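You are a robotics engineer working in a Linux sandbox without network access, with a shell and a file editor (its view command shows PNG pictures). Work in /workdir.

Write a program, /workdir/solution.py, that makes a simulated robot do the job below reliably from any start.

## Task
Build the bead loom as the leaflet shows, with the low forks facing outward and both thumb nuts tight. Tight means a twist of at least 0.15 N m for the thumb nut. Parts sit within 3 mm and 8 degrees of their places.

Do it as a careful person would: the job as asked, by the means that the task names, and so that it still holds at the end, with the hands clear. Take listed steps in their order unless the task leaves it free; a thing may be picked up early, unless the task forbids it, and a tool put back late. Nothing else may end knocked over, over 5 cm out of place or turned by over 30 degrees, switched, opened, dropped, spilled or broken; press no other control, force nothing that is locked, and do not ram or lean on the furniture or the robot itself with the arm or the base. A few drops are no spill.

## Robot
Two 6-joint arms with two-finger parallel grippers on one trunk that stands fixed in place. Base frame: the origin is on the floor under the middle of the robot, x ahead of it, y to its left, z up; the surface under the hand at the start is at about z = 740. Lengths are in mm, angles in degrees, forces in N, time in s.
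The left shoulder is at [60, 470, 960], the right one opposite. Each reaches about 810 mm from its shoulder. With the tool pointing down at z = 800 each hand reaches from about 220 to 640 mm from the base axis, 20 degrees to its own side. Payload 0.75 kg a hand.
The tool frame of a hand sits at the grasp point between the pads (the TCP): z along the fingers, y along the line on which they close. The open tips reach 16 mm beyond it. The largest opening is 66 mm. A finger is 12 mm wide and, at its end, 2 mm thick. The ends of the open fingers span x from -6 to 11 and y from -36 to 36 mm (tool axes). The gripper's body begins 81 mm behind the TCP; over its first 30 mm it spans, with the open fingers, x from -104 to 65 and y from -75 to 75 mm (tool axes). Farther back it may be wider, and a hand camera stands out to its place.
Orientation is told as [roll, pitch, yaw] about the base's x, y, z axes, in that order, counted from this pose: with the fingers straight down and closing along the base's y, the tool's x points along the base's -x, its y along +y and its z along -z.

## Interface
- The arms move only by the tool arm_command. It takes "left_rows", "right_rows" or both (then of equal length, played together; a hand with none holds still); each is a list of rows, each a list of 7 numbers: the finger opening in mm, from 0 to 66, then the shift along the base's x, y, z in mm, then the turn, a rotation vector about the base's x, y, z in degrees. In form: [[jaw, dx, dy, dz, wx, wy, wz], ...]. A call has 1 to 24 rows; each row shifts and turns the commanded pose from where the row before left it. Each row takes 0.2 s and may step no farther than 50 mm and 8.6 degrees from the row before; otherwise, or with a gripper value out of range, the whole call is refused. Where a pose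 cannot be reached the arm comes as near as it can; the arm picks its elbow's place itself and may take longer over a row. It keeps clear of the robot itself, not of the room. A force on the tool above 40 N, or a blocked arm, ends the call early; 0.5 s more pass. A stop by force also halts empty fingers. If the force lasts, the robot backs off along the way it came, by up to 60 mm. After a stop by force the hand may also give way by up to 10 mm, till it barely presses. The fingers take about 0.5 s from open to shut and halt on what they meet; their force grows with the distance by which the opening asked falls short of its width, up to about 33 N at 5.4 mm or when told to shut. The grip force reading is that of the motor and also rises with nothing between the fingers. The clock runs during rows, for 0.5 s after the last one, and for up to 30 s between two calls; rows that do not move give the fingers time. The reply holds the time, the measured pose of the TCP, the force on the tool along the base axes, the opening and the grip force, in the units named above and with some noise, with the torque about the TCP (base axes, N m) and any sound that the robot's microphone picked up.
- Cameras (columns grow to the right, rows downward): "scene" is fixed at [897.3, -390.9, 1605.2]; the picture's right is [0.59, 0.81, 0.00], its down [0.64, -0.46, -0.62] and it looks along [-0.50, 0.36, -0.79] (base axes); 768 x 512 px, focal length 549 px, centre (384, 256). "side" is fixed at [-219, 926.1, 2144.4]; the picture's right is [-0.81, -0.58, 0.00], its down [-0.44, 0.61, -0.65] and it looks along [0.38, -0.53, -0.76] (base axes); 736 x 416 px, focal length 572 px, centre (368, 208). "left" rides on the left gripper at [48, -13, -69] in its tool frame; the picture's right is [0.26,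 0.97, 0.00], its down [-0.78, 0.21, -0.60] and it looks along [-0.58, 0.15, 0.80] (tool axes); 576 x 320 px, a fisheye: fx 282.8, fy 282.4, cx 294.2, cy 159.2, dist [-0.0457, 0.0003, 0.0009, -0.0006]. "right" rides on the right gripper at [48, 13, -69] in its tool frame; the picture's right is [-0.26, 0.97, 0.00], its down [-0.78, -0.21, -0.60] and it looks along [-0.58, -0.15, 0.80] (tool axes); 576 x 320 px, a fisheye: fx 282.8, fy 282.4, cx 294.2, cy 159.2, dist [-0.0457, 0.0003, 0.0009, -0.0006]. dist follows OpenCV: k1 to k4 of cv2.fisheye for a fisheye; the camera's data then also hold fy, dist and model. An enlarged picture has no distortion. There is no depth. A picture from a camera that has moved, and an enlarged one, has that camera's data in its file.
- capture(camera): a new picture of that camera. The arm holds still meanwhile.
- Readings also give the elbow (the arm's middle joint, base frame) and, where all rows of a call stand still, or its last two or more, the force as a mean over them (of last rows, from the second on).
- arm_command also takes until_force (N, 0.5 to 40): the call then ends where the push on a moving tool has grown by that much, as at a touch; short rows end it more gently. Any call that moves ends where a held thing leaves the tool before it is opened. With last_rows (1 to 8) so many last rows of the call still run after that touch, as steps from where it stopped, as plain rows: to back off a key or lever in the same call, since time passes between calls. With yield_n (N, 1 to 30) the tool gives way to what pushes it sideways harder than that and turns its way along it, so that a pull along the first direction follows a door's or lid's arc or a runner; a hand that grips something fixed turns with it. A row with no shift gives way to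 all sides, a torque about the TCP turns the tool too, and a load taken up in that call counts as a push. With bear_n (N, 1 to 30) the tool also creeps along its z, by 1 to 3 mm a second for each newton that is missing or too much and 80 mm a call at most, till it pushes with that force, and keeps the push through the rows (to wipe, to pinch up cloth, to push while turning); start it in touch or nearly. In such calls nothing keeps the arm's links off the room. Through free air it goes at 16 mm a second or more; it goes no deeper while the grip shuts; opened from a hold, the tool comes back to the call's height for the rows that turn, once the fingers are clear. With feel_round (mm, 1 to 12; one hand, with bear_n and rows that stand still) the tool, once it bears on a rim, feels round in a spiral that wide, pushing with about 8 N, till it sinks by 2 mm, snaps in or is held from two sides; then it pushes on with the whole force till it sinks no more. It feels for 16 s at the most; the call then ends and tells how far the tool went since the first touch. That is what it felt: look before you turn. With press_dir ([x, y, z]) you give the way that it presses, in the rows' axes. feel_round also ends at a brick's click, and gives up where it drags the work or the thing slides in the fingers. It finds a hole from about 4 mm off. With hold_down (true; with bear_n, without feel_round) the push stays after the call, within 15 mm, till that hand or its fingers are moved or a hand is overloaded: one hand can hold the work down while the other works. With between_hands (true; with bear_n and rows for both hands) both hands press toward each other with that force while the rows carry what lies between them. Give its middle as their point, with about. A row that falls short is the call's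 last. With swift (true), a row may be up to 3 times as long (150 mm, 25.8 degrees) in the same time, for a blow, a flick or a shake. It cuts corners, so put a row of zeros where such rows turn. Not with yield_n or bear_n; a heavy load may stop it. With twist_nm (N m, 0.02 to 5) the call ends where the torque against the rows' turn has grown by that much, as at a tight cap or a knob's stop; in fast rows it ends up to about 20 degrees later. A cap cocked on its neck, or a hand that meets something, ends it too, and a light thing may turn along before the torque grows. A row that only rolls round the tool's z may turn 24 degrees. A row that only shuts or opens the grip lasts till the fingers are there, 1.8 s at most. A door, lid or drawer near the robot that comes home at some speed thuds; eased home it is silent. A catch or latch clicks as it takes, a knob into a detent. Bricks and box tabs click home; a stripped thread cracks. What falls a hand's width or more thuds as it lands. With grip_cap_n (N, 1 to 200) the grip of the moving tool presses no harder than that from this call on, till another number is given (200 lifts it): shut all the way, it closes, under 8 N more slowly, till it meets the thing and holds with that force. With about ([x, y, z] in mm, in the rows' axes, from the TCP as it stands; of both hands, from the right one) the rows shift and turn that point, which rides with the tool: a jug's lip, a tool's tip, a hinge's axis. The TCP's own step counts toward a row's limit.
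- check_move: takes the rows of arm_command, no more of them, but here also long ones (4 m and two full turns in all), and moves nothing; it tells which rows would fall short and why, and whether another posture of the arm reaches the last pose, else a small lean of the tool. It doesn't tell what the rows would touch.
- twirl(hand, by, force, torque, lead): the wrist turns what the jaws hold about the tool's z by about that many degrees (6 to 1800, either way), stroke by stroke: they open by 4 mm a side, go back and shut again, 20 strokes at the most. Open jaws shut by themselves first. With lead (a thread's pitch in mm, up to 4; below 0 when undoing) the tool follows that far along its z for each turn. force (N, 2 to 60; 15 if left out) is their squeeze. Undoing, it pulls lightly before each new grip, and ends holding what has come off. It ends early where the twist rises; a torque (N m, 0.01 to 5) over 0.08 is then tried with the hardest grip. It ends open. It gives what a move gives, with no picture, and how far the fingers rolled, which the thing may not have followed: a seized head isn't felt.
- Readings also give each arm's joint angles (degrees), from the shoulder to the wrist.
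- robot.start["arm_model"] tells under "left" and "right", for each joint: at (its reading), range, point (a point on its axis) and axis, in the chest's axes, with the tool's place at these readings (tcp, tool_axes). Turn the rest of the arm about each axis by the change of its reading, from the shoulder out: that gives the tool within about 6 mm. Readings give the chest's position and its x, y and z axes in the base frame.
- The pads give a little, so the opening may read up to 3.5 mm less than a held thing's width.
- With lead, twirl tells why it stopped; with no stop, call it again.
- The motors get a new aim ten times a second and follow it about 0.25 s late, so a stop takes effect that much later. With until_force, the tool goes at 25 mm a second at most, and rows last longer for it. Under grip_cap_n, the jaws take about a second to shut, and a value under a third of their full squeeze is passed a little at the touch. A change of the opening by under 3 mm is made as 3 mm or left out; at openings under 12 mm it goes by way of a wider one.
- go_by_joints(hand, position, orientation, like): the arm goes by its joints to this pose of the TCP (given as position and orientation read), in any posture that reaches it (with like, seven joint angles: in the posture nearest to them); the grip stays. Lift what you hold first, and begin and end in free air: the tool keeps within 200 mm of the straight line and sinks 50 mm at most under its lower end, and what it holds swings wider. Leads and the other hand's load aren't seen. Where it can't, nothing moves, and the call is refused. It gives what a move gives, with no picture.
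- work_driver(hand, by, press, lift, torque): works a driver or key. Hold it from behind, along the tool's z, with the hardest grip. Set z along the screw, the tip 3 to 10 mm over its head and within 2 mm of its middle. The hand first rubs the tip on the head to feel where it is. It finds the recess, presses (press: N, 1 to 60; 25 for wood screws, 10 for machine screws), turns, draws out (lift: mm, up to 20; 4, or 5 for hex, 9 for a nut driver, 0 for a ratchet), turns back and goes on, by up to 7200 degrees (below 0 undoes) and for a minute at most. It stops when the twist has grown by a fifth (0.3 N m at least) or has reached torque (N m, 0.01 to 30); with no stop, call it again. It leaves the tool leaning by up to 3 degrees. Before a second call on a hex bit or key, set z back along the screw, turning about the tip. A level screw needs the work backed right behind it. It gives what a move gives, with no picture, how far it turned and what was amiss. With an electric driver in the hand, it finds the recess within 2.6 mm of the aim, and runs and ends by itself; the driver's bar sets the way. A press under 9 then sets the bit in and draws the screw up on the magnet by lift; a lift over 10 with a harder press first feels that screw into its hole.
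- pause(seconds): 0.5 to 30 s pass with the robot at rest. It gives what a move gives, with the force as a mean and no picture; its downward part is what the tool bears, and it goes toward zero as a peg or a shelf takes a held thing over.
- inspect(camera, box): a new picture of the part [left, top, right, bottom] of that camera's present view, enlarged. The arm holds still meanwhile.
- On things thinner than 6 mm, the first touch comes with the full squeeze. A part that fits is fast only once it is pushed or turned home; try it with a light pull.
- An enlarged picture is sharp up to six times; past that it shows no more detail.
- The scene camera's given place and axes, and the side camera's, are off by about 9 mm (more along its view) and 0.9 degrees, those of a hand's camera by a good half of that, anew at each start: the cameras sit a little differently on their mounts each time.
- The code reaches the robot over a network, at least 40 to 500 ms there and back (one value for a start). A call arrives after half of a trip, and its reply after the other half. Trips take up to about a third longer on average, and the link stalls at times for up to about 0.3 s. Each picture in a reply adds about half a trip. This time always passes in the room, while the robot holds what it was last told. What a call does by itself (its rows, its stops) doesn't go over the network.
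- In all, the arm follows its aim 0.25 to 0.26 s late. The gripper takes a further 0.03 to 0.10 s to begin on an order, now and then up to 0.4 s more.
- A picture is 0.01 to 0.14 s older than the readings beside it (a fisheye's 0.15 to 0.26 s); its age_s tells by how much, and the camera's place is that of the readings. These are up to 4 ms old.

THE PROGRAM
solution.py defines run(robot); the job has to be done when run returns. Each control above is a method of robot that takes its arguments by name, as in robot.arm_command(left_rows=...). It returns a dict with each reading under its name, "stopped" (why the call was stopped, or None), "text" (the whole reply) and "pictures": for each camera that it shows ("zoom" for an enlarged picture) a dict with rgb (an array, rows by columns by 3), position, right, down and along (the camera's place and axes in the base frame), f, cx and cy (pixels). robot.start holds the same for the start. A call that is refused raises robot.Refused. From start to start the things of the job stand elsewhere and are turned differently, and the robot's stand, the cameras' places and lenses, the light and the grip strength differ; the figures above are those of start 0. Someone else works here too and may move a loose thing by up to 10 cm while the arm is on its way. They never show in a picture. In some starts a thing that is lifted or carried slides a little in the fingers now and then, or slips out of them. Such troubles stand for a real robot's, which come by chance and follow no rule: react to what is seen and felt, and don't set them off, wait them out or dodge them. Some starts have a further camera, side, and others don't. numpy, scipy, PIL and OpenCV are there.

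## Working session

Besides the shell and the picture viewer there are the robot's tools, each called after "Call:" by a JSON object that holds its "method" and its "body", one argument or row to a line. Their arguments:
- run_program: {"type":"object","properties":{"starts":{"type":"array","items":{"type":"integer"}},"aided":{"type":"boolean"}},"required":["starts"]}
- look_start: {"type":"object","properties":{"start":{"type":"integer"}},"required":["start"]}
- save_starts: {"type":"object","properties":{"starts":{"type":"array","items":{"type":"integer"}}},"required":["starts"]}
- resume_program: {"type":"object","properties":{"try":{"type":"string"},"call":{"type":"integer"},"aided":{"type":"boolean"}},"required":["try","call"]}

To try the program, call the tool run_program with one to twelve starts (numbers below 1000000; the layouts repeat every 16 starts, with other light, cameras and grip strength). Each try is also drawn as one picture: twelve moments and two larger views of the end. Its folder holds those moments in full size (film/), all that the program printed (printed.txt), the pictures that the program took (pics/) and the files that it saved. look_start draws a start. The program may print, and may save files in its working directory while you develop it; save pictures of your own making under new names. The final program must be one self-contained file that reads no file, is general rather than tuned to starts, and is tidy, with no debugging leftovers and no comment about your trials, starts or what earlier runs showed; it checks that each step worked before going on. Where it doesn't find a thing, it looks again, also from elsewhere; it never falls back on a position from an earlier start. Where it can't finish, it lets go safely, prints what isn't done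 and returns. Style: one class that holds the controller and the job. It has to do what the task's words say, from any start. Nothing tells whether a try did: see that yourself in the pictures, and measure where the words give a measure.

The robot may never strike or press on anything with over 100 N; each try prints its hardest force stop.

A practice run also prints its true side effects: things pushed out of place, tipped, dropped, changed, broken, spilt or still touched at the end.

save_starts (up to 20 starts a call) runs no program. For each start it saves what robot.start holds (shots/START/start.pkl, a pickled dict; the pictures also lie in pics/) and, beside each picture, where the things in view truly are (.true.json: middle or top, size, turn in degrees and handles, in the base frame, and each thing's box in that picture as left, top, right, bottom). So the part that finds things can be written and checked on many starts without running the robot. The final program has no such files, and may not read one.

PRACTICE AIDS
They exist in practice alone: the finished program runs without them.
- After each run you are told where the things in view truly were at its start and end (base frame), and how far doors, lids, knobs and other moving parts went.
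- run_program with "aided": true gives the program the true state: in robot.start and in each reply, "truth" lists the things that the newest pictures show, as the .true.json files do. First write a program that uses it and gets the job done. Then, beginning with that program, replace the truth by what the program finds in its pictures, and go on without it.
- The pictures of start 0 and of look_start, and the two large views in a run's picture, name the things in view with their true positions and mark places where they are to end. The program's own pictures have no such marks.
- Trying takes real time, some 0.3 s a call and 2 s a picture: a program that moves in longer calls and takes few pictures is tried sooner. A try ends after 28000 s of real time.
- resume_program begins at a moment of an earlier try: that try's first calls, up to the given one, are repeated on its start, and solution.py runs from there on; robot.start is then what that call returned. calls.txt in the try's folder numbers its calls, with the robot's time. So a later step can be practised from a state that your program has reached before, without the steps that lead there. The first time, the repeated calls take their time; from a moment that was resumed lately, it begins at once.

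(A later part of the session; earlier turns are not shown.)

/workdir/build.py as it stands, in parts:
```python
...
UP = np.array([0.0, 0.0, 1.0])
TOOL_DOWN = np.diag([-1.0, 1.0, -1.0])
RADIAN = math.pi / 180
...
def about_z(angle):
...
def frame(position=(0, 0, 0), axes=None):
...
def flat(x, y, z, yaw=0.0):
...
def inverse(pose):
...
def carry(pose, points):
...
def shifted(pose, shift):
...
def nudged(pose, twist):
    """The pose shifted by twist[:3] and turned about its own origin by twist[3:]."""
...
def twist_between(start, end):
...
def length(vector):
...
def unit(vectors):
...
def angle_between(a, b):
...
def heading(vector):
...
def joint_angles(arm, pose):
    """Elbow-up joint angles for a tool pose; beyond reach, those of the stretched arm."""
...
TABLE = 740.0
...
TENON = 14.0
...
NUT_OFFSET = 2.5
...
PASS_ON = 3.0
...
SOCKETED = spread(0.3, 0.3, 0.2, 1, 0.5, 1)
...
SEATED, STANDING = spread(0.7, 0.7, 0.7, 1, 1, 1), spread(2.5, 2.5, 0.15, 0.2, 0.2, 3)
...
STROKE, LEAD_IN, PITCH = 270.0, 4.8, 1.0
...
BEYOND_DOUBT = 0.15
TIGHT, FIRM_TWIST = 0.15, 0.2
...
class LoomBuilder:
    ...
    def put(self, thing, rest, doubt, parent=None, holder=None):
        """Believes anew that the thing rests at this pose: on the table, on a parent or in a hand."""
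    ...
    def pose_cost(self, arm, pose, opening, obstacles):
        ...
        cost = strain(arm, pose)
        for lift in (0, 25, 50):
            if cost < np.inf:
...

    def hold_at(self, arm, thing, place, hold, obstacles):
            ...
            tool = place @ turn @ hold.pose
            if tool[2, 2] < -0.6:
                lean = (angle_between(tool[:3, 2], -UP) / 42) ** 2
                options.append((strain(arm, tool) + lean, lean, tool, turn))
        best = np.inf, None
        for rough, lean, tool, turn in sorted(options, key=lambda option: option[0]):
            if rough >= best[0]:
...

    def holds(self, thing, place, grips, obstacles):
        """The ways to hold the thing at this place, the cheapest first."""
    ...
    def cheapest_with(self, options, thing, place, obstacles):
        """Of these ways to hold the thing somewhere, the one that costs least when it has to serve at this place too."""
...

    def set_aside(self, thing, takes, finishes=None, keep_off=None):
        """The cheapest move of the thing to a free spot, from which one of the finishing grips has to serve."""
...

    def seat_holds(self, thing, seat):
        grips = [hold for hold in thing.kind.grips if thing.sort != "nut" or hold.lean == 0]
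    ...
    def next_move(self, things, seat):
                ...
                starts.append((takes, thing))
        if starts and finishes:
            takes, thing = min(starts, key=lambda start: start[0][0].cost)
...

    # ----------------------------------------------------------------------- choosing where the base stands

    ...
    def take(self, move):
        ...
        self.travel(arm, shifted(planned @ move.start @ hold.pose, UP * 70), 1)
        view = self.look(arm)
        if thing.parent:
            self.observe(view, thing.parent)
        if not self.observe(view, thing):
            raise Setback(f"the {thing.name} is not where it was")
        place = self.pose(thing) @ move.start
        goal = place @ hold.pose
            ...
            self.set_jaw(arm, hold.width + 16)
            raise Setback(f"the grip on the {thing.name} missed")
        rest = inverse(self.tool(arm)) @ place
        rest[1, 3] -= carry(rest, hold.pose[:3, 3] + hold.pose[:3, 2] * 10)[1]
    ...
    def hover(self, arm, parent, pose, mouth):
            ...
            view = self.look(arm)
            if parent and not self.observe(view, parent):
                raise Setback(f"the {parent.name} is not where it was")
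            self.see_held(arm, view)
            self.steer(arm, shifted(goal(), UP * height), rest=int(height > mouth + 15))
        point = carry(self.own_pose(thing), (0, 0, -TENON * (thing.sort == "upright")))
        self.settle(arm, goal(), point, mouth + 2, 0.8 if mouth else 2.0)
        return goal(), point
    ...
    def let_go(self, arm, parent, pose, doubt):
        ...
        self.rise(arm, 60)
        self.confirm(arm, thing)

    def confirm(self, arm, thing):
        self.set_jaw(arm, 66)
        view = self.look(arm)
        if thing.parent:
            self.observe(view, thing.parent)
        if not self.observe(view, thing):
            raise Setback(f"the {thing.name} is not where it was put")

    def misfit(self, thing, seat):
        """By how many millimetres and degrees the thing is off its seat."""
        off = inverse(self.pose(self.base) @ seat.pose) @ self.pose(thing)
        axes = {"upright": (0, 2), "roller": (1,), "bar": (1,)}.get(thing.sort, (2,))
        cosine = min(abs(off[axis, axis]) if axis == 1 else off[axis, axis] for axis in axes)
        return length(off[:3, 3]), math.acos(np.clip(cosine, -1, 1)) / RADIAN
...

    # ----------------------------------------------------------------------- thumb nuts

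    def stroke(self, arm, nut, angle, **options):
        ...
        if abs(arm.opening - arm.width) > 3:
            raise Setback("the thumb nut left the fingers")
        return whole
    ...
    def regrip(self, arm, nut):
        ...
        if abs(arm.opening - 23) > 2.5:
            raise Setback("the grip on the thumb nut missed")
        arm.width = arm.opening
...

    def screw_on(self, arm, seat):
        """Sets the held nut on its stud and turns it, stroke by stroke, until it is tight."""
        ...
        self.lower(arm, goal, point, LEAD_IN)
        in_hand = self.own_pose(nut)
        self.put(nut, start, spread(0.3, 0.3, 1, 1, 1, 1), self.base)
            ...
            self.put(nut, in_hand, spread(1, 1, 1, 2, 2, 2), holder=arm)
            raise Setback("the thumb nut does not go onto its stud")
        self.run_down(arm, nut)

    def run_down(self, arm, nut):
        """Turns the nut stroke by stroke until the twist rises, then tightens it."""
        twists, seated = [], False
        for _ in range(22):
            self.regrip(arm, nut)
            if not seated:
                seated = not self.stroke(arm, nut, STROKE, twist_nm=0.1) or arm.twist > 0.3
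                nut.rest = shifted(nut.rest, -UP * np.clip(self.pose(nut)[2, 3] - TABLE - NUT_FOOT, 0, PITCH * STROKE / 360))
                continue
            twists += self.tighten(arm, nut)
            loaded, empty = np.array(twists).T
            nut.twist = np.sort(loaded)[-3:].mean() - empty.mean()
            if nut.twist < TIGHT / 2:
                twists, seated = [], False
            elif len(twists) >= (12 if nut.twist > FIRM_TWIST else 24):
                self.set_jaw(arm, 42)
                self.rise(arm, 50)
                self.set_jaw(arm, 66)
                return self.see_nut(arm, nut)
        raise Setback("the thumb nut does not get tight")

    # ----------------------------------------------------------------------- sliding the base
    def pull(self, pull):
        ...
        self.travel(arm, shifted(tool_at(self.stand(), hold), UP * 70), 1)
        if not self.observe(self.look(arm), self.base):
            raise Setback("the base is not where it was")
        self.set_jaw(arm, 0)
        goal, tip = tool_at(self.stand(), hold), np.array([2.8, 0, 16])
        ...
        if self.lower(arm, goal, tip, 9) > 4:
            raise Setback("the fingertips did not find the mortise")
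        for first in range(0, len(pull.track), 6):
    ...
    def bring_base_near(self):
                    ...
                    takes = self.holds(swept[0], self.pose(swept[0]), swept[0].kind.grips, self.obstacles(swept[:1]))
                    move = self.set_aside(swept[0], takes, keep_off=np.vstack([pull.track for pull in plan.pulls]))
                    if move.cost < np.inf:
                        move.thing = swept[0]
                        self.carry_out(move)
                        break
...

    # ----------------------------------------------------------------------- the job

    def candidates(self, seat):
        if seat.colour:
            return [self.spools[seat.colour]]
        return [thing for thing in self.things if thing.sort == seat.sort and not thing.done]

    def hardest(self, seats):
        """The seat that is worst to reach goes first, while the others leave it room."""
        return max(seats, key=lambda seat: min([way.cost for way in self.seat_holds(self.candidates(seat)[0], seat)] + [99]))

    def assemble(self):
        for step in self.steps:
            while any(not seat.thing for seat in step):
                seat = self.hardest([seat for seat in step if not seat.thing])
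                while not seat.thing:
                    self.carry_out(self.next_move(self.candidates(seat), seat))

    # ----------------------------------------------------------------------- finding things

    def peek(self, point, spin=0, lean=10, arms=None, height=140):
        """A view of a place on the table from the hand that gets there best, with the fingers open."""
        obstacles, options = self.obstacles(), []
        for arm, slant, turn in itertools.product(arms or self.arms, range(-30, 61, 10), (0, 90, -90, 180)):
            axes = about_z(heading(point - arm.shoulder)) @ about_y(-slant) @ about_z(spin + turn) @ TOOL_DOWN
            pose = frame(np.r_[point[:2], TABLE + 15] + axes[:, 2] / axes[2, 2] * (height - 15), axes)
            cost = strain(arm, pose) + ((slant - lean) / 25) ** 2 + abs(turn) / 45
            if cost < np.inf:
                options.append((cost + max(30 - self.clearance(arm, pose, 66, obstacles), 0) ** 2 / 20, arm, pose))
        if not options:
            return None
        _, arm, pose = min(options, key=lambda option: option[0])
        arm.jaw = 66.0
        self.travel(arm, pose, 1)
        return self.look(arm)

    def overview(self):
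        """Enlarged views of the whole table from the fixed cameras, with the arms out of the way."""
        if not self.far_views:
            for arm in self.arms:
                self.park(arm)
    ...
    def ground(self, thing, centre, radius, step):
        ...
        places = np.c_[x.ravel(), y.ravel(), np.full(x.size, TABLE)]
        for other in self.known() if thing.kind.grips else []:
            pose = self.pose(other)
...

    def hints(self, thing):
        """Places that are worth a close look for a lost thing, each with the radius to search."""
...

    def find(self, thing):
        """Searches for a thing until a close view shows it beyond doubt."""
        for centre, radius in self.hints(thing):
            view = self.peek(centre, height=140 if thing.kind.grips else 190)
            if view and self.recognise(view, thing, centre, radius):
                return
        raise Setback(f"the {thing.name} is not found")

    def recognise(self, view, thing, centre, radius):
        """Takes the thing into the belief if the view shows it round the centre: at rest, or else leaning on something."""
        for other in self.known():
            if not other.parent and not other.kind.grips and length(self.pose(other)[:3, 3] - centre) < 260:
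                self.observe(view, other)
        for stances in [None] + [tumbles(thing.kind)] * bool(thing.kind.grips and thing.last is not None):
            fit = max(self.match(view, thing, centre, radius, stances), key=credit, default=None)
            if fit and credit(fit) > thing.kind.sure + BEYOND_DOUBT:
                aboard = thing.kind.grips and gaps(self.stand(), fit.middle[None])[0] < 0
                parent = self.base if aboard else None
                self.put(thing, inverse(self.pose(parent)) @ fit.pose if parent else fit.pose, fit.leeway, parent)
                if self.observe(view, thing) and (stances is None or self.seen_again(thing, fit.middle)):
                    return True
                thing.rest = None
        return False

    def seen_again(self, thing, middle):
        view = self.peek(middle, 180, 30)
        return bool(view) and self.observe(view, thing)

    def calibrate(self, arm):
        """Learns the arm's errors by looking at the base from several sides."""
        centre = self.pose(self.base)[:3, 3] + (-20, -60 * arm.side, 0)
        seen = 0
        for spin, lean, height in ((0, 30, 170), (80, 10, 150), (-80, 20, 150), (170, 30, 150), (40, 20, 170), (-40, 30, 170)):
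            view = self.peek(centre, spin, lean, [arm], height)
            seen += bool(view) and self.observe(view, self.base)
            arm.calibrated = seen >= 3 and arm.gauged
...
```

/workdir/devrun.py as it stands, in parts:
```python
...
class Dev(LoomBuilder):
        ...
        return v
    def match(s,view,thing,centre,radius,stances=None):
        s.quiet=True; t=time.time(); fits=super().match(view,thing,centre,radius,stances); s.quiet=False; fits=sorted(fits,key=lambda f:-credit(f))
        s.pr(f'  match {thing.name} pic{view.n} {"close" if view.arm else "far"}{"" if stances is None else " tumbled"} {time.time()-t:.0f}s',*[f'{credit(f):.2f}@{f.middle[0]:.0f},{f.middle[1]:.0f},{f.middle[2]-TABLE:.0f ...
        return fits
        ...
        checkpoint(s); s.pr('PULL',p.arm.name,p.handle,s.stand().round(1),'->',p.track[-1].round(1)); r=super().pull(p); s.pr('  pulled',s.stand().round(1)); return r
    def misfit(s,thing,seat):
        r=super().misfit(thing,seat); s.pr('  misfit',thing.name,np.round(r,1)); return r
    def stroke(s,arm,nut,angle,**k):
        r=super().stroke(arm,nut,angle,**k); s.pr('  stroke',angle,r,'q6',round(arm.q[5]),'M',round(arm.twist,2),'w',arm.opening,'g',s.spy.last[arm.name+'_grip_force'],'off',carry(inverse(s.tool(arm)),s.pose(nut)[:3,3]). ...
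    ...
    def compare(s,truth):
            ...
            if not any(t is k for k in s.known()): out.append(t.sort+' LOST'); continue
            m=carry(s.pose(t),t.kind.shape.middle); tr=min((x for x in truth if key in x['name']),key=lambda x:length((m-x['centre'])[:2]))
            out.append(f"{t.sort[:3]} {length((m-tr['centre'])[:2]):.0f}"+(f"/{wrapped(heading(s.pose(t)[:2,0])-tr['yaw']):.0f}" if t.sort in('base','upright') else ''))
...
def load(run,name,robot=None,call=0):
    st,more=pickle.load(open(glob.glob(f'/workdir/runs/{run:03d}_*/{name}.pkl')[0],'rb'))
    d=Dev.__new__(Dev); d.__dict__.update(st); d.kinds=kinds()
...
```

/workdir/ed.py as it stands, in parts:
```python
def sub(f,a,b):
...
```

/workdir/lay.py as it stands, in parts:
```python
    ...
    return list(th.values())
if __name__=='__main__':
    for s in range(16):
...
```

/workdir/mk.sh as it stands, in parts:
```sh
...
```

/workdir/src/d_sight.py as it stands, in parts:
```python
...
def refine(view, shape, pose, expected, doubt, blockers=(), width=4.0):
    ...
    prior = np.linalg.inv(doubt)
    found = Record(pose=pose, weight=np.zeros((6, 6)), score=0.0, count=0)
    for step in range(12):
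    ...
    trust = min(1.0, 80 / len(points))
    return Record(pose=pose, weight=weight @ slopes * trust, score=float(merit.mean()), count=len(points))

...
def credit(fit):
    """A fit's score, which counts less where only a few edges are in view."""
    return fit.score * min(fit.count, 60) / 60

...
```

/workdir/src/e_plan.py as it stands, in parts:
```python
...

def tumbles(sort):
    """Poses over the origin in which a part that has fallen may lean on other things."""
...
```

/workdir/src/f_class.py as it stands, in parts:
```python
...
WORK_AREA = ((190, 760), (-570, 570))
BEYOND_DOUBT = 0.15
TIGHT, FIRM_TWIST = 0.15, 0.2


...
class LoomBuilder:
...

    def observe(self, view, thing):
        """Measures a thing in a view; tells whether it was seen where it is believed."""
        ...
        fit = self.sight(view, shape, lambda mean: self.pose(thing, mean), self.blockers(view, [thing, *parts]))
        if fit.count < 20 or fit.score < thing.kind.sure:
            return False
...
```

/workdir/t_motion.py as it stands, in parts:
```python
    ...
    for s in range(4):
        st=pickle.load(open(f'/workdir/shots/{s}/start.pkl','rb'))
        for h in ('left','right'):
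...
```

```bash
cd /workdir && python3 - <<'X'
from ed import *
sub(D,'min(fit.count, 60) / 60','min(fit.count, 40) / 40')
between(I,'    def match(','    def hints(','''    def match(self, view, thing, centre, radius, tumbled=False):
        """The best fits to a view of a lost thing round a centre, at rest on a flat top or else leaning on something."""
        shape, blockers = self.family(thing)[1], self.blockers(view, [])
        step, view.pose = float(np.clip(shape.radius / 9, 4, 12)), self.viewpoint(view, self.mean)
        places, eye = self.ground(thing, centre, radius, step), view.pose[:3, 3]
        places = places[inside(view, project(view, places), 8)]
        if thing.kind.grips:
            twins = [solid for other in self.known() if other.sort == thing.sort
                     for solid in placed(other.kind.shape.solids, self.pose(other))]
            middles = places + UP * 10
            places = places[~(hidden(middles, eye, blockers) | hidden(middles + unit(middles - eye) * 90, eye, twins))]
        if not len(places):
            return []
        turn = 0.9 * step / shape.radius / RADIAN
        leeway = spread(6, 6, 9, 9, 9, 9) if tumbled else spread(step, step, 0.3, 0.2, 0.2, turn)
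        stances = tumbles(thing.kind) if tumbled else [
            flat(0, 0, 0, yaw) @ rest for rest in thing.kind.rests[:1 if thing.last is None else None]
            for yaw in yaws(thing.kind, rest, turn)]
        starts = proposals(view, shape, np.array(stances), places, step, 10 + min(len(stances) // 10, 50))
        rough = sorted((refine(view, shape, pose, pose, leeway, blockers, 6.0) for pose in starts), key=credit)
        fits = []
        for guess in rough[-4:]:
            fit = self.sight(view, shape, lambda mean: guess.pose, blockers, leeway)
            fit.leeway, fit.middle = leeway, carry(fit.pose, shape.middle)
            fit.rest = fit.pose if tumbled else nudged(guess.start, twist_between(guess.start, fit.pose) * (1, 1, 0, 0, 0, 1))
            if not thing.colour or thread_colour(view, fit.pose) == thing.colour:
                fits.append(fit)
        return fits

''')
sub(D,'return Record(pose=pose, weight=weight','return Record(pose=pose, start=expected, weight=weight')
sub(D,'found = Record(pose=pose, weight','found = Record(pose=pose, start=expected, weight')
between(I,'        for other in self.known() if thing.kind.grips','    def match(','''        for other in self.known():
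            pose = self.pose(other)
            for box in other.kind.shape.bulks if other.sort in ("base", "block", "cradle", "spool") and pose[2, 2] > 0.99 else []:
                beside = distances(carry(inverse(pose), places) * (1, 1, 0) + UP * box[2], box[None])
                if thing.kind.grips:
                    places[beside < 0, 2] = np.maximum(places[beside < 0, 2], pose[2, 3] + box[2] + box[5])
                else:
                    places = places[beside > 40]
        return places

''')
between(I,'    def find(','    def calibrate(','''    def find(self, thing):
        """Searches for a thing until a close view shows it beyond doubt."""
        for centre, radius in self.hints(thing):
            view = self.peek(centre, height=140 if thing.kind.grips else 190)
            if view and self.recognise(view, thing, centre, radius):
                return
        raise Setback(f"the {thing.name} is not found")

    def recognise(self, view, thing, centre, radius):
        """Takes the thing into the belief if the view shows it: where it last was, or elsewhere round the centre."""
        for other in self.known():
            if not other.kind.grips and length(self.pose(other)[:3, 3] - centre) < 260:
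                self.observe(view, other)
        parent, least = thing.parent, thing.kind.sure + BEYOND_DOUBT
        if thing.last is not None and length(thing.last[:2, 3] - centre[:2]) < radius:
            self.put(thing, inverse(self.pose(parent)) @ thing.last if parent else thing.last, SEATED if parent else STANDING, parent)
            if self.observe(view, thing, least):
                return True
        for tumbled in (False, True) if thing.kind.grips and thing.last is not None else (False,):
            thing.rest = None
            fit = max(self.match(view, thing, centre, radius, tumbled), key=credit, default=None)
            if fit and credit(fit) > least:
                parent = self.base if thing.kind.grips and gaps(self.stand(), fit.middle[None])[0] < 0 else None
                self.put(thing, inverse(self.pose(parent)) @ fit.rest if parent else fit.rest, fit.leeway * 4, parent)
                if self.observe(view, thing) and (thing.last is None or self.seen_again(thing)):
                    return True
        thing.rest = None
        return False

    def seen_again(self, thing):
        """Tells whether a view from the other side bears out where the thing is believed."""
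        view = self.peek(carry(self.pose(thing), thing.kind.shape.middle), 150, 20)
        return not view or self.observe(view, thing, thing.kind.sure + BEYOND_DOUBT / 2)

''')
sub(F,'def observe(self, view, thing):','def observe(self, view, thing, least=0.0):')
sub(F,'if fit.count < 20 or fit.score < thing.kind.sure:','if fit.count < 20 or fit.score < max(thing.kind.sure, least):')

# ---- planning
sub(G,'''        best = np.inf, None
''','''        best, obstacles = (np.inf, None), obstacles + [(place, thing.kind)]
''')
sub(G,'if tool[2, 2] < -0.6:','if tool[2, 2] < -0.55:')
sub(G,'for lift in (0, 25, 50):','for lift in (0, 10, 25, 50):')
between(G,'    def set_aside(','    def seat_holds(','''    def set_aside(self, thing, takes, rest, finishes=None, keep_off=None):
        """The cheapest move of the thing to a rest on a free spot, from which one of the finishing grips has to serve."""
        obstacles, best = self.obstacles([thing]), Record(cost=np.inf)
        arms = [options[0].arm for options in (takes, finishes) if options]
        takes, finishes = [options and [option for option in options if option.grip.slant(thing.kind, rest) < 57][:12]
                           for options in (takes, finishes)]
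        for parent, spot in self.free_spots(thing, arms, obstacles, keep_off):
            for yaw in yaws(thing.kind, rest, 30):
                place = spot @ flat(0, 0, 0, yaw) @ rest
                move = self.cheapest_with(takes, thing, place, obstacles)
                if finishes is not None and move.cost < best.cost:
                    move.cost += self.cheapest_with(finishes, thing, place, obstacles).cost
                if move.cost < best.cost:
                    best, move.parent, move.seat = move, parent, None
                    move.pose = inverse(self.pose(parent)) @ place if parent else place
        best.thing = thing
        return best

'''.replace('option.grip.slant(thing.kind, rest) < 57','comes_from_above(thing.kind, rest, option.grip)'))
sub(E,'def tumbles(','''def comes_from_above(sort, rest, hold):
    return any((rest @ turn @ hold.pose)[2, 2] < -0.55 for turn in sort.turns)


def tumbles(''')
between(G,'        if starts and finishes:','    # ----------------------------------------------------------------------- choosing where','''        for takes, thing in sorted(starts, key=lambda start: start[0][0].cost) if finishes else []:
            cheapest = min(move.cost for move in moves)
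            if cheapest > takes[0].cost + finishes[0].cost + PASS_ON:
                moves.append(self.by_stages(thing, takes, finishes))
            if cheapest < np.inf or moves[-1].cost < np.inf:
                break
        best = min(moves, key=lambda move: move.cost)
        if best.cost == np.inf:
            raise Setback(f"no grip brings the {things[0].name} to its place", *things)
        return best

    def by_stages(self, thing, takes, finishes):
        """The first move for a thing that has to be gripped anew: to stand it up, or at least nearer or on its side."""
        for stage, rest in enumerate([thing.kind.rests[0], *thing.kind.rests[:3]]):
            move = self.set_aside(thing, takes, rest, None if stage else finishes)
            if move.cost < np.inf:
                move.cost += PASS_ON * (1 + 3 * stage)
                break
        return move

''')
sub(H,'''                    move = self.set_aside(swept[0], takes, keep_off=np.vstack([pull.track for pull in plan.pulls]))
                    if move.cost < np.inf:
                        move.thing = swept[0]
''','''                    track = np.vstack([pull.track for pull in plan.pulls])
                    move = self.set_aside(swept[0], takes, swept[0].kind.rests[0], keep_off=track)
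                    if move.cost < np.inf:
''')

# ---- skills
sub(H,'''        view = self.look(arm)
        if thing.parent:
            self.observe(view, thing.parent)
        if not self.observe(view, thing):
            raise Setback(f"the {thing.name} is not where it was")
''','''        self.expect(self.look(arm), thing)
''')
sub(H,'''            raise Setback(f"the grip on the {thing.name} missed")
        rest''','''            raise Setback(f"the grip on the {thing.name} missed", thing)
        rest''')
sub(H,'''            if parent and not self.observe(view, parent):
                raise Setback(f"the {parent.name} is not where it was")
''','''            if parent:
                self.expect(view, parent)
''')
sub(H,'''        point = carry(self.own_pose(thing), (0, 0, -TENON * (thing.sort == "upright")))
''','''        point = carry(self.own_pose(thing), (0, 0, -TENON) if thing.sort == "upright" and pose[2, 2] > 0.9 else (0, 0, 0))
''')
between(H,'        self.confirm(arm, thing)','    # ----------------------------------------------------------------------- thumb nuts','''        self.set_jaw(arm, 66)
        self.expect(self.look(arm), thing)

    def carry_out(self, move):
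        """Takes a thing and puts it at a seat or a free spot."""
        self.take(move)
        if move.seat and move.thing.sort == "nut":
            self.start_nut(move.arm, move.seat)
        else:
            self.place(move.arm, move)

''')
sub(H,'raise Setback("the thumb nut left the fingers")','raise Setback("the thumb nut has left the fingers", nut)')
sub(H,'''        view = self.look(arm)
        if not (self.observe(view, self.base) and self.observe(view, nut)):
            raise Setback("the thumb nut is not seen on its stud")
''','''        self.expect(self.look(arm), nut)
''')
sub(H,'raise Setback("the grip on the thumb nut missed")','raise Setback("the grip on the thumb nut missed", nut)')
between(H,'    def screw_on(','        in_hand = self','''    def start_nut(self, arm, seat):
        """Sets the held nut on its stud and gives it the first stroke."""
        nut = arm.held
        turn = min(nut.kind.turns, key=lambda turn: abs(STROKE / 2 + arm.side * joint_angles(
            arm, self.pose(self.base) @ seat.pose @ turn @ inverse(self.own_pose(nut)))[5]))
        start = shifted(seat.pose @ turn, UP * (seat.depth - LEAD_IN))
        goal, point = self.hover(arm, self.base, start, LEAD_IN)
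        if angle_between(goal[:3, 2], -UP) > 7 or length(point[:2] - (NUT_OFFSET, 0)) > 4:
            raise Setback("the thumb nut has slid in the fingers")
        self.lower(arm, goal, point, LEAD_IN)
''')
sub(H,'''            raise Setback("the thumb nut does not go onto its stud")
        self.run_down(arm, nut)

    def run_down(self, arm, nut):
        """Turns the nut stroke by stroke until the twist rises, then tightens it."""
        twists, seated = [], False
''','''            raise Setback("the thumb nut does not go onto its stud")

    def reach_for(self, nut):
        """The arm whose fingers are round a nut on its stud; if there is none, the best one is brought there."""
        for arm in self.arms:
            if length(self.tool(arm)[:3, 3] - self.pose(nut)[:3, 3]) < 25:
                return arm
        options = []
        for arm in self.arms:
            axes = about_z(heading(self.pose(nut)[:3, 3] - arm.shoulder) - STROKE / 2) @ TOOL_DOWN
            pose = frame(self.pose(nut)[:3, 3] + UP * 3, axes) @ frame((-NUT_OFFSET, 0, -16))
            options.append((strain(arm, pose), arm, pose))
        cost, arm, pose = min(options, key=lambda option: option[0])
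        if cost == np.inf:
            raise Setback("the thumb nut on its stud is out of reach")
        arm.jaw = 42.0
        self.travel(arm, shifted(pose, UP * 40))
        self.settle(arm, pose, np.array([NUT_OFFSET, 0, 16]), 3, 1.5)
        return arm

    def run_down(self, nut):
        """Turns a nut on its stud stroke by stroke until the twist rises, then tightens it."""
        arm, twists, seated = self.reach_for(nut), [], False
''')
sub(H,'raise Setback("the thumb nut does not get tight")','raise Setback("the thumb nut does not get tight", nut)')
sub(H,'''        if not self.observe(self.look(arm), self.base):
            raise Setback("the base is not where it was")
''','''        self.expect(self.look(arm), self.base)
''')
sub(H,'''            if not self.observe(self.look(arm), self.base):
                raise Setback("the base is not where it was drawn")
            if length''','''            self.expect(self.look(arm), self.base)
            if length''')
sub(H,'''        if not self.observe(self.look(arm), self.base):
            raise Setback("the base is not where it was drawn")
''','''        self.expect(self.look(arm), self.base)
''')
sub(H,'raise Setback("the fingertips did not find the mortise")','raise Setback("the fingertips did not find the mortise", self.base)')
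between(H,'''
    # ----------------------------------------------------------------------- the job''',None,'')
open(J,'w').write('''
    # ----------------------------------------------------------------------- the job

    def candidates(self, seat):
        return [thing for thing in self.things if (thing.sort, thing.colour) == (seat.sort, seat.colour) and not thing.done]

    def sits_in(self, thing, seat, above=0.0):
        """Whether the thing is in its seat, or at most so far above it."""
        off = inverse(self.pose(self.base) @ seat.pose) @ self.pose(thing)
        shift = off[:3, 3] - UP * np.clip(off[2, 3], 0, above)
        cosine = {None: min(off[0, 0], off[2, 2]), 1: abs(off[1, 1]), 2: off[2, 2]}[thing.kind.axis]
        return length(shift) < 2.8 and cosine > math.cos(7 * RADIAN)

    def fill(self, seat):
        """Brings a part to the seat, by as many moves as it takes."""
        for _ in range(6):
            for thing in self.candidates(seat):
                if thing.sort == "nut" and self.sits_in(thing, seat, seat.depth - 2):
                    self.run_down(thing)
                if self.sits_in(thing, seat):
                    seat.thing, thing.done = thing, True
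                    self.put(thing, seat.pose, SOCKETED, self.base)
                    return
            self.carry_out(self.next_move(self.candidates(seat), seat))
        raise Setback(f"the {self.candidates(seat)[0].name} does not get to its place", *self.candidates(seat))

    def difficulty(self, seat):
        """How hard a seat is to reach; one with a part already at it comes before all others."""
        if any(self.sits_in(thing, seat, seat.depth) for thing in self.candidates(seat)):
            return np.inf
        return min([way.cost for way in self.seat_holds(self.candidates(seat)[0], seat)] + [99])

    def assemble(self):
        """Follows the leaflet; within a step the hardest seat goes first, while the others leave it room."""
        for step in self.steps:
            while any(not seat.thing for seat in step):
                self.fill(max((seat for seat in step if not seat.thing), key=self.difficulty))

    def check(self):
        """Looks whether every part still sits in its seat."""
        self.far_views = []
        views = list(self.overview())
        for seat in (seat for step in self.steps for seat in step):
            thing = seat.thing
            if not any(self.observe(view, thing, thing.kind.sure + BEYOND_DOUBT) for view in views[::-1]):
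                view = self.peek(carry(self.pose(thing), thing.kind.shape.middle), height=170)
                if view:
                    self.expect(view, thing)
                    views.append(view)
            if not self.sits_in(thing, seat):
                raise Setback(f"the {thing.name} has left its place", thing)

    # ----------------------------------------------------------------------- setbacks

    def lose(self, thing):
        """Gives up the belief of where a thing is, but for a hint where to look first."""
        if thing.rest is not None and (not thing.parent or thing.parent.rest is not None):
            thing.last = self.pose(thing)
        if thing.holder:
            thing.holder.held, thing.holder = None, None
        thing.rest, thing.done = None, False
        for seat in (seat for step in self.steps for seat in step if seat.thing is thing):
            seat.thing = None

    def draw_back(self, arm):
        """Takes a hand that is near the work straight up, after opening it unless it holds something."""
        if arm.adrift:
            self.take_aim(arm)
        height = TABLE + 150 - self.tool(arm)[2, 3]
        if height > 10:
            if not arm.held:
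                self.ease(arm)
                self.set_jaw(arm, arm.opening + 15 if arm.opening > 4 else arm.jaw)
            self.rise(arm, height)

    def set_down(self, arm):
        """Puts what the hand holds on a free spot, feeling for the top, as it may lie otherwise than believed."""
        thing = arm.held
        takes = [Record(arm=arm, grip=Record(pose=inverse(self.own_pose(thing)), width=arm.width, cost=0), turn=None, cost=0)]
        moves = (self.set_aside(thing, takes, rest) for rest in thing.kind.rests)
        move = next((move for move in moves if move.cost < np.inf), None)
        if move:
            goal = (self.pose(move.parent) if move.parent else np.eye(4)) @ move.pose @ move.end @ move.grip.pose
            self.travel(arm, shifted(goal, UP * 45))
        else:
            goal = shifted(self.tool(arm), UP * (TABLE + 16 - self.tool(arm)[2, 3]))
        self.steer(arm, shifted(goal, UP * 25))
        self.lower(arm, shifted(goal, -UP * 2), np.zeros(3), 0)
        self.unload(arm)
        self.set_jaw(arm, arm.opening + 15)
        self.lose(thing)
        self.draw_back(arm)

    def recover(self, setback):
        """Frees the hands, and finds whatever is not known."""
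        self.far_views = []
        for thing in reversed(setback.things):
            self.lose(thing)
        self.loosen(self.base.slot, spread(1.5, 1.5, 0.01, 0.01, 0.01, 0.5))
        for arm in self.arms:
            self.draw_back(arm)
        for arm in self.arms:
            if arm.held:
                self.set_down(arm)

    def undone(self):
        return ([f"{seat.colour or ''} {seat.sort} not in its place".strip() for step in self.steps for seat in step if not seat.thing]
                + [f"thumb nut tight by only {nut.twist:.2f} N m" for nut in self.nuts if nut.done and nut.twist < TIGHT])

    def build(self):
        setback = Setback("")
        for _ in range(MOST_SETBACKS):
            try:
                self.recover(setback)
                self.survey()
                self.bring_base_near()
                self.assemble()
                self.check()
                break
            except Setback as trouble:
                setback = trouble
                self.report(f"Setback: {trouble}.")
        for arm in self.arms:
            self.park(arm)
        self.report("Not done: " + "; ".join(self.undone()) if self.undone() else "The loom is built.")

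    @staticmethod
    def report(text):
        print(text)


def run(robot):
    LoomBuilder(robot).build()
''')
sub(F,'BEYOND_DOUBT = 0.15\n','BEYOND_DOUBT = 0.15\nMOST_SETBACKS = 14\n')
R='devrun.py'
sub(R,'def match(s,view,thing,centre,radius,stances=None):','def match(s,view,thing,centre,radius,tumbled=False):')
sub(R,'super().match(view,thing,centre,radius,stances)','super().match(view,thing,centre,radius,tumbled)')
sub(R,'{"" if stances is None else " tumbled"}','{" tumbled"*tumbled}')
between(R,'    def misfit(','    def stroke(','''    def sits_in(s,thing,seat,above=0.):
        r=super().sits_in(thing,seat,above); off=inverse(s.pose(s.base)@seat.pose)@s.pose(thing)
        if length(off[:3,3])<15 and not above: s.pr('  sits',thing.name,r,off[:3,3].round(1),'tilt',round(angle_between(off[:3,thing.kind.axis or 2]*np.sign(off[1,1] if thing.kind.axis==1 else 1),np.eye(3)[thing.kind.axis or 2]),1))
        return r
    def recover(s,setback):
        s.dump(f'sb_{s.spy.calls}',setback=Record(things=setback.things)); return super().recover(setback)
''')
sub(R,"tr=min((x for x in truth if key in x['name']),key=lambda x:length((m-x['centre'])[:2]))","tr=min((x for x in truth if key in x['name']),key=lambda x:length((m-x['centre'])[:2]),default=dict(centre=m,yaw=0))")
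X
cat > t_plan.py <<'E'
from dev import *
from lay import layout
from devrun import Dev
import os
def fake(s):
    st=pickle.load(open(f'/workdir/shots/{s}/start.pkl','rb')); st['truth']=layout(s)
    os.chdir('/tmp'); d=Dev(Record(start=st,Refused=Exception)); d.from_truth(); os.chdir('/workdir'); return d
def simulate(d,out):
    def carry_out(m):
        d.put(m.thing,m.pose,np.eye(6),m.parent); out.append(f"{m.thing.sort[:3]}{'' if m.seat else '>B' if m.parent else '>T'}:{m.arm.name[0]}{m.grip.lean}{'e' if m.grip.width==56 else ''}({m.cost:.1f})")
    def pull(p):
        d.put(d.base,flat(*p.track[-1][:2],TABLE,p.track[-1][2]),np.eye(6)); out.append(f'PULL{p.arm.name[0]}{len(p.track)*10}>{p.track[-1].round().astype(int).tolist()}'); return True
    d.carry_out,d.pull,d.run_down=carry_out,pull,lambda nut:None
if __name__=='__main__':
  for s in map(int,sys.argv[1:]):
    d=fake(s); t=time.time(); out=[]; simulate(d,out); s0=d.stand().round()
    try: d.bring_base_near(); d.assemble()
    except Setback as e: out.append('FAIL '+str(e))
    print(s,s0,' '.join(out),f'{time.time()-t:.0f}s',flush=True)
E
sh mk.sh; (python3 t_plan.py 0 1 2 3 4 5 6 7 > /tmp/p1 2>&1 & python3 t_plan.py 8 9 10 11 12 13 14 15 > /tmp/p2 2>&1; wait); cat /tmp/p1 /tmp/p2
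```

```text
0 [461.  -3.  83.] spo>B:l0(0.2) PULLl150>[354, 62, 101] PULLr80>[356, 128, 91] spo:l0(0.2) spo>B:r-9(3.6) spo:l0(0.2) nut:l0(0.5) nut>B:r-9(4.6) nut:l0(0.4) cup>B:r-9(3.8) cup:l0(0.2) upr:l-9(0.6) upr:l0(0.6) upr:l0(0.6) upr:l0(0.4) rol:r0(0.2) rol>B:r-20(5.3) rol:l0(0.3) bar:r0(0.3) bar>B:r20(6.5) bar:l0(0.7) 20s
1 [465.  56.  71.] PULLr130>[357, -15, 68] spo:r9(0.5) spo:l-27(2.9) nut:r0(0.7) nut>B:l0(4.2) nut:r0(0.4) cup:r18(1.8) upr:l-18(1.5) upr:l0(0.5) upr:l0(0.5) upr>B:l0(3.9) upr:r0(0.4) rol:r0(0.2) rol:r0(3.3) bar:r0(0.2) bar:r0(1.2) 13s
2 [ 483. -105.   44.] PULLl190>[382, -99, 80] spo:r0(0.2) spo>B:l-36(7.6) spo:r0(0.2) nut:r0(0.4) nut>B:l-9(4.6) nut:r0(0.4) cup:r-9(0.7) upr:l9(1.1) upr:l0(0.6) upr>B:l-9(4.0) upr:r0(0.4) upr>B:l-9(4.2) upr:r0(0.4) rol:r0(0.2) rol:r0(0.8) bar:r0(0.4) bar:r0(0.2) 12s
3 [378. -14.  94.] PULLr40>[368, -47, 89] spo:r-18(1.3) spo>B:l0(3.3) spo:r0(0.2) nut:r0(0.9) nut>B:l0(3.9) nut:r0(0.4) cup:r18(1.7) upr>B:l0(3.8) upr:r0(0.4) upr:l0(0.6) upr:l-27(3.9) upr:l9(0.8) rol:r10(1.4) rol:r0(0.2) bar:r0(0.7) bar:r0(0.2) 13s
4 [479.  24. -92.] nut>T:r0(0.5) PULLl120>[400, -50, -81] spo:l-27(2.5) spo:r0(0.2) nut:l0(0.4) nut:r0(0.4) cup:r0(0.2) upr:l-9(0.8) upr>B:l-9(5.1) upr:r-9(1.1) upr>B:l-18(5.3) upr:r0(0.8) upr:l-27(5.9) rol:r-10(2.9) rol:r-10(0.8) bar:r-10(1.5) bar:r-10(1.1) 14s
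5 [ 514.  -53. -104.] spo>T:l0(0.2) PULLl160>[416, -43, -75] spo:l0(0.2) spo:r0(0.2) nut:l0(0.5) nut:r0(0.6) cup:r0(0.2) upr>B:l-9(5.5) upr:r-18(1.3) upr:l0(1.2) upr>B:l-18e(9.1) upr:r-9(0.6) upr:l-18e(6.4) rol:r-10(3.5) rol:r0(0.2) bar:r-10(1.7) bar:r0(0.2) 15s
6 [469. -35.  18.] PULLr50>[423, -52, 16] PULLl190>[394, 80, 46] PULLr220>[400, -49, 85] spo:r-9(0.5) spo>B:l0(3.4) spo:r0(0.3) nut:r0(1.7) nut>B:l0(4.0) nut:r0(0.4) cup:r-18(2.1) upr:l0(0.6) upr>B:l-9(4.3) upr:r0(0.4) upr:l18(2.1) upr:l-36(5.9) rol:r0(0.2) rol:r10(2.2) bar:r0(0.2) bar:r-10(1.0) 16s
7 [561. -33. -98.] spo>T:r0(0.2) PULLl190>[466, -106, -64] PULLr100>[405, -74, -81] spo:l-18(2.4) spo:r0(0.2) nut:r0(0.4) nut>B:l-9(5.4) nut:r0(1.1) cup:r0(0.2) upr:l-9(0.8) upr>B:l-9(5.0) upr:r-9(1.1) upr>B:l-9(5.0) upr:r-9(1.1) upr:l9(2.6) rol:r-10(2.3) rol:r-10(0.4) bar:r-10(1.0) bar:r-10(0.4) 15s
8 [559.  45.  96.] nut>T:l0(0.5) nut>T:r0(0.5) PULLl180>[447, 59, 129] PULLr210>[356, 144, 91] spo:l-18(1.6) spo>B:r-9(3.8) spo:l0(0.2) nut:l0(0.4) nut>B:r-9(4.8) nut:l0(0.4) cup>B:r-9(3.8) cup:l0(0.2) upr:l0(0.5) upr:l0(0.5) upr:l0(0.5) upr:l0(0.4) rol:r0(0.2) rol>B:r-20(5.9) rol:l0(0.3) bar:r0(0.4) bar>B:r20(7.0) bar:l0(0.7) 22s
9 [401.  -8. -92.] PULLl70>[353, -38, -83] spo:r-9(0.4) spo:l0(0.2) nut:r0(1.1) nut:l0(0.6) cup:r0(0.3) upr>B:l0(4.2) upr:r-9(0.8) upr>B:l0(4.2) upr:r-9(0.8) upr:l0(0.5) upr:l0(0.5) rol:r10(2.4) rol:r0(0.2) bar:r-10(1.1) bar:r0(0.2) 12s
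10 [472.  45.  79.] nut>T:r0(0.5) PULLl160>[364, 80, 104] PULLl80>[361, 136, 91] spo:l0(0.2) spo:r-36(6.2) nut:l0(0.4) nut>B:r-9(4.6) nut:l0(0.4) cup>B:r-9(3.8) cup:l0(0.2) upr:l-9(0.7) upr:l0(0.5) upr:l0(0.5) upr:l0(0.6) rol:r0(0.2) rol>B:r20(5.7) rol:l0(0.3) bar:r0(0.3) bar>B:r20(6.6) bar:l0(0.7) 19s
11 [462. -21. -17.] PULLr70>[414, -49, -7] spo:r0(0.2) spo:l18(2.0) nut:r0(0.4) nut>B:l0(4.3) nut:r0(0.4) cup:r0(0.3) upr:l-27(4.3) upr>B:l-9(5.5) upr:r-18(1.8) upr:l-9(1.1) upr:l0(0.9) rol:r-10(3.1) rol:r0(0.5) bar:r-10(1.5) bar:r0(0.2) 12s
12 [459. -39. 174.] spo>T:l0(0.2) PULLr200>[375, 47, 139] PULLl160>[388, 132, 109] spo:l-9(0.5) spo>B:r-9(3.7) spo:l0(0.2) nut>B:r-9(5.2) nut:l0(0.8) nut>B:l-18(6.0) nut:l0(0.4) cup>B:r-9(3.9) cup:l0(0.2) upr:l-9(1.0) upr:l-9(0.7) upr:l0(0.5) upr:l0(0.6) rol:r-10(0.5) rol>B:r-20(5.7) rol:l0(0.4) bar:r-10(0.6) bar>B:r20(6.8) bar:l0(0.8) 21s
13 [476.  48. -92.] spo>T:r0(0.2) PULLr80>[429, 59, -107] spo:r-36(5.6) spo>B:r-9(4.0) spo:l-9(0.6) nut:l0(0.4) FAIL no grip brings the thumb nut to its place 8s
14 [541.  -8. -92.] nut>T:r0(0.5) PULLl130>[464, -25, -68] PULLr120>[395, -54, -90] spo:r0(0.2) spo:l0(0.2) nut:r0(0.4) nut:l0(0.4) cup>B:r-36(8.4) cup:r0(0.2) upr:l-9(0.9) upr>B:l-9(5.0) upr:r-9(0.9) upr>B:l-18e(8.9) upr:r-9(0.7) upr:l-18e(5.4) rol:r-10(2.9) rol:r0(0.3) bar:r-10(1.4) bar:r0(0.2) 15s
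15 [438.  86. -13.] PULLl100>[366, 43, 0] spo:r0(0.2) spo:l9(0.5) nut:r0(0.4) nut:l0(0.4) cup:r-27(3.2) upr:l-18(2.4) upr:l0(0.6) upr:l0(0.5) upr:l0(0.5) rol:r10(1.6) rol>B:r-20(5.8) rol:l10(1.0) bar:r20(3.1) bar:r-10(0.5) 12s
```

```bash
cd /workdir && python3 - <<'E'
from t_plan import *
d=fake(13); out=[]; simulate(d,out)
try: d.bring_base_near(); d.assemble()
except Setback as e: pass
nut=[n for n in d.nuts if not n.done][0]; print(d.pose(nut)[:3,3],d.back,d.front,d.pose(d.cradle)[:3,3],heading(d.pose(d.cradle)[:2,0]))
ob=d.obstacles([nut]); takes=d.holds(nut,d.pose(nut),nut.kind.grips,ob); print([(t.arm.name,t.grip.lean,round(t.cost,1)) for t in takes])
arm=d.arms[1]
for g in nut.kind.grips:
    if abs(g.lean)>=18 and abs(g.lean)<60:
        r=[]
        for turn in nut.kind.turns:
            T=d.pose(nut)@turn@g.pose; s=strain(arm,T)
            if s<np.inf:
                p=carry(T,hand_points(40,1)); r.append((round(s,1),round(d.clearance(arm,T,40,ob),1),round(p[:,2].min()-TABLE,1),round(d.clearance(arm,T,40,[(d.pose(nut),nut.kind)]),1)))
        print(g.lean,np.array(r).tolist())
E
```

```text
[ 648. -178.  740.] 737.9999735662625 293.0 [ 471.   -288.75  740.  ] -124.0
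[]
-18 []
18 []
-27 [[1.3, 2.1, 2.1, 2.1], [0.8, 2.1, 2.1, 2.1], [0.7, 2.1, 2.1, 2.1], [1.0, 2.1, 2.1, 2.1], [1.8, 2.1, 2.1, 2.1]]
27 [[1.3, 2.1, 2.1, 2.1], [0.9, 2.1, 2.1, 2.1], [1.0, 2.1, 2.1, 2.1], [1.8, 2.1, 2.1, 2.1]]
-36 [[0.6, 1.2, 1.2, 1.2], [0.4, 1.2, 1.2, 1.2], [0.5, 1.2, 1.2, 1.2], [0.4, 1.2, 1.2, 1.2], [1.0, 1.2, 1.2, 1.2], [1.7, 1.2, 1.2, 1.2]]
36 [[1.7, 1.3, 1.3, 1.3], [0.6, 1.3, 1.3, 1.3], [0.7, -6.8, 1.3, 1.3], [0.6, -1.6, 1.3, 1.3], [1.0, 1.3, 1.3, 1.3]]
-45 [[0.7, 0.7, 0.7, 0.7], [1.6, 0.7, 0.7, 0.7], [1.0, -2.5, 0.7, 0.7], [0.8, 0.7, 0.7, 0.7], [1.5, 0.7, 0.7, 0.7]]
45 [[1.5, -1.9, -1.9, -1.9], [0.7, -3.6, -1.9, -1.9], [1.8, -7.3, -1.9, -1.9], [1.1, -4.1, -1.9, -1.9], [0.8, -1.9, -1.9, -1.9], [2.6, -1.9, -1.9, -1.9]]
-54 [[1.1, 0.4, 0.4, 0.4], [1.7, -6.5, 0.4, 0.4], [1.1, 0.4, 0.4, 0.4], [1.7, 0.4, 0.4, 0.4]]
54 [[1.7, -23.8, -23.8, -23.8], [1.0, -23.8, -23.8, -23.8], [1.7, -23.8, -23.8, -23.8], [1.0, -23.8, -23.8, -23.8]]
```

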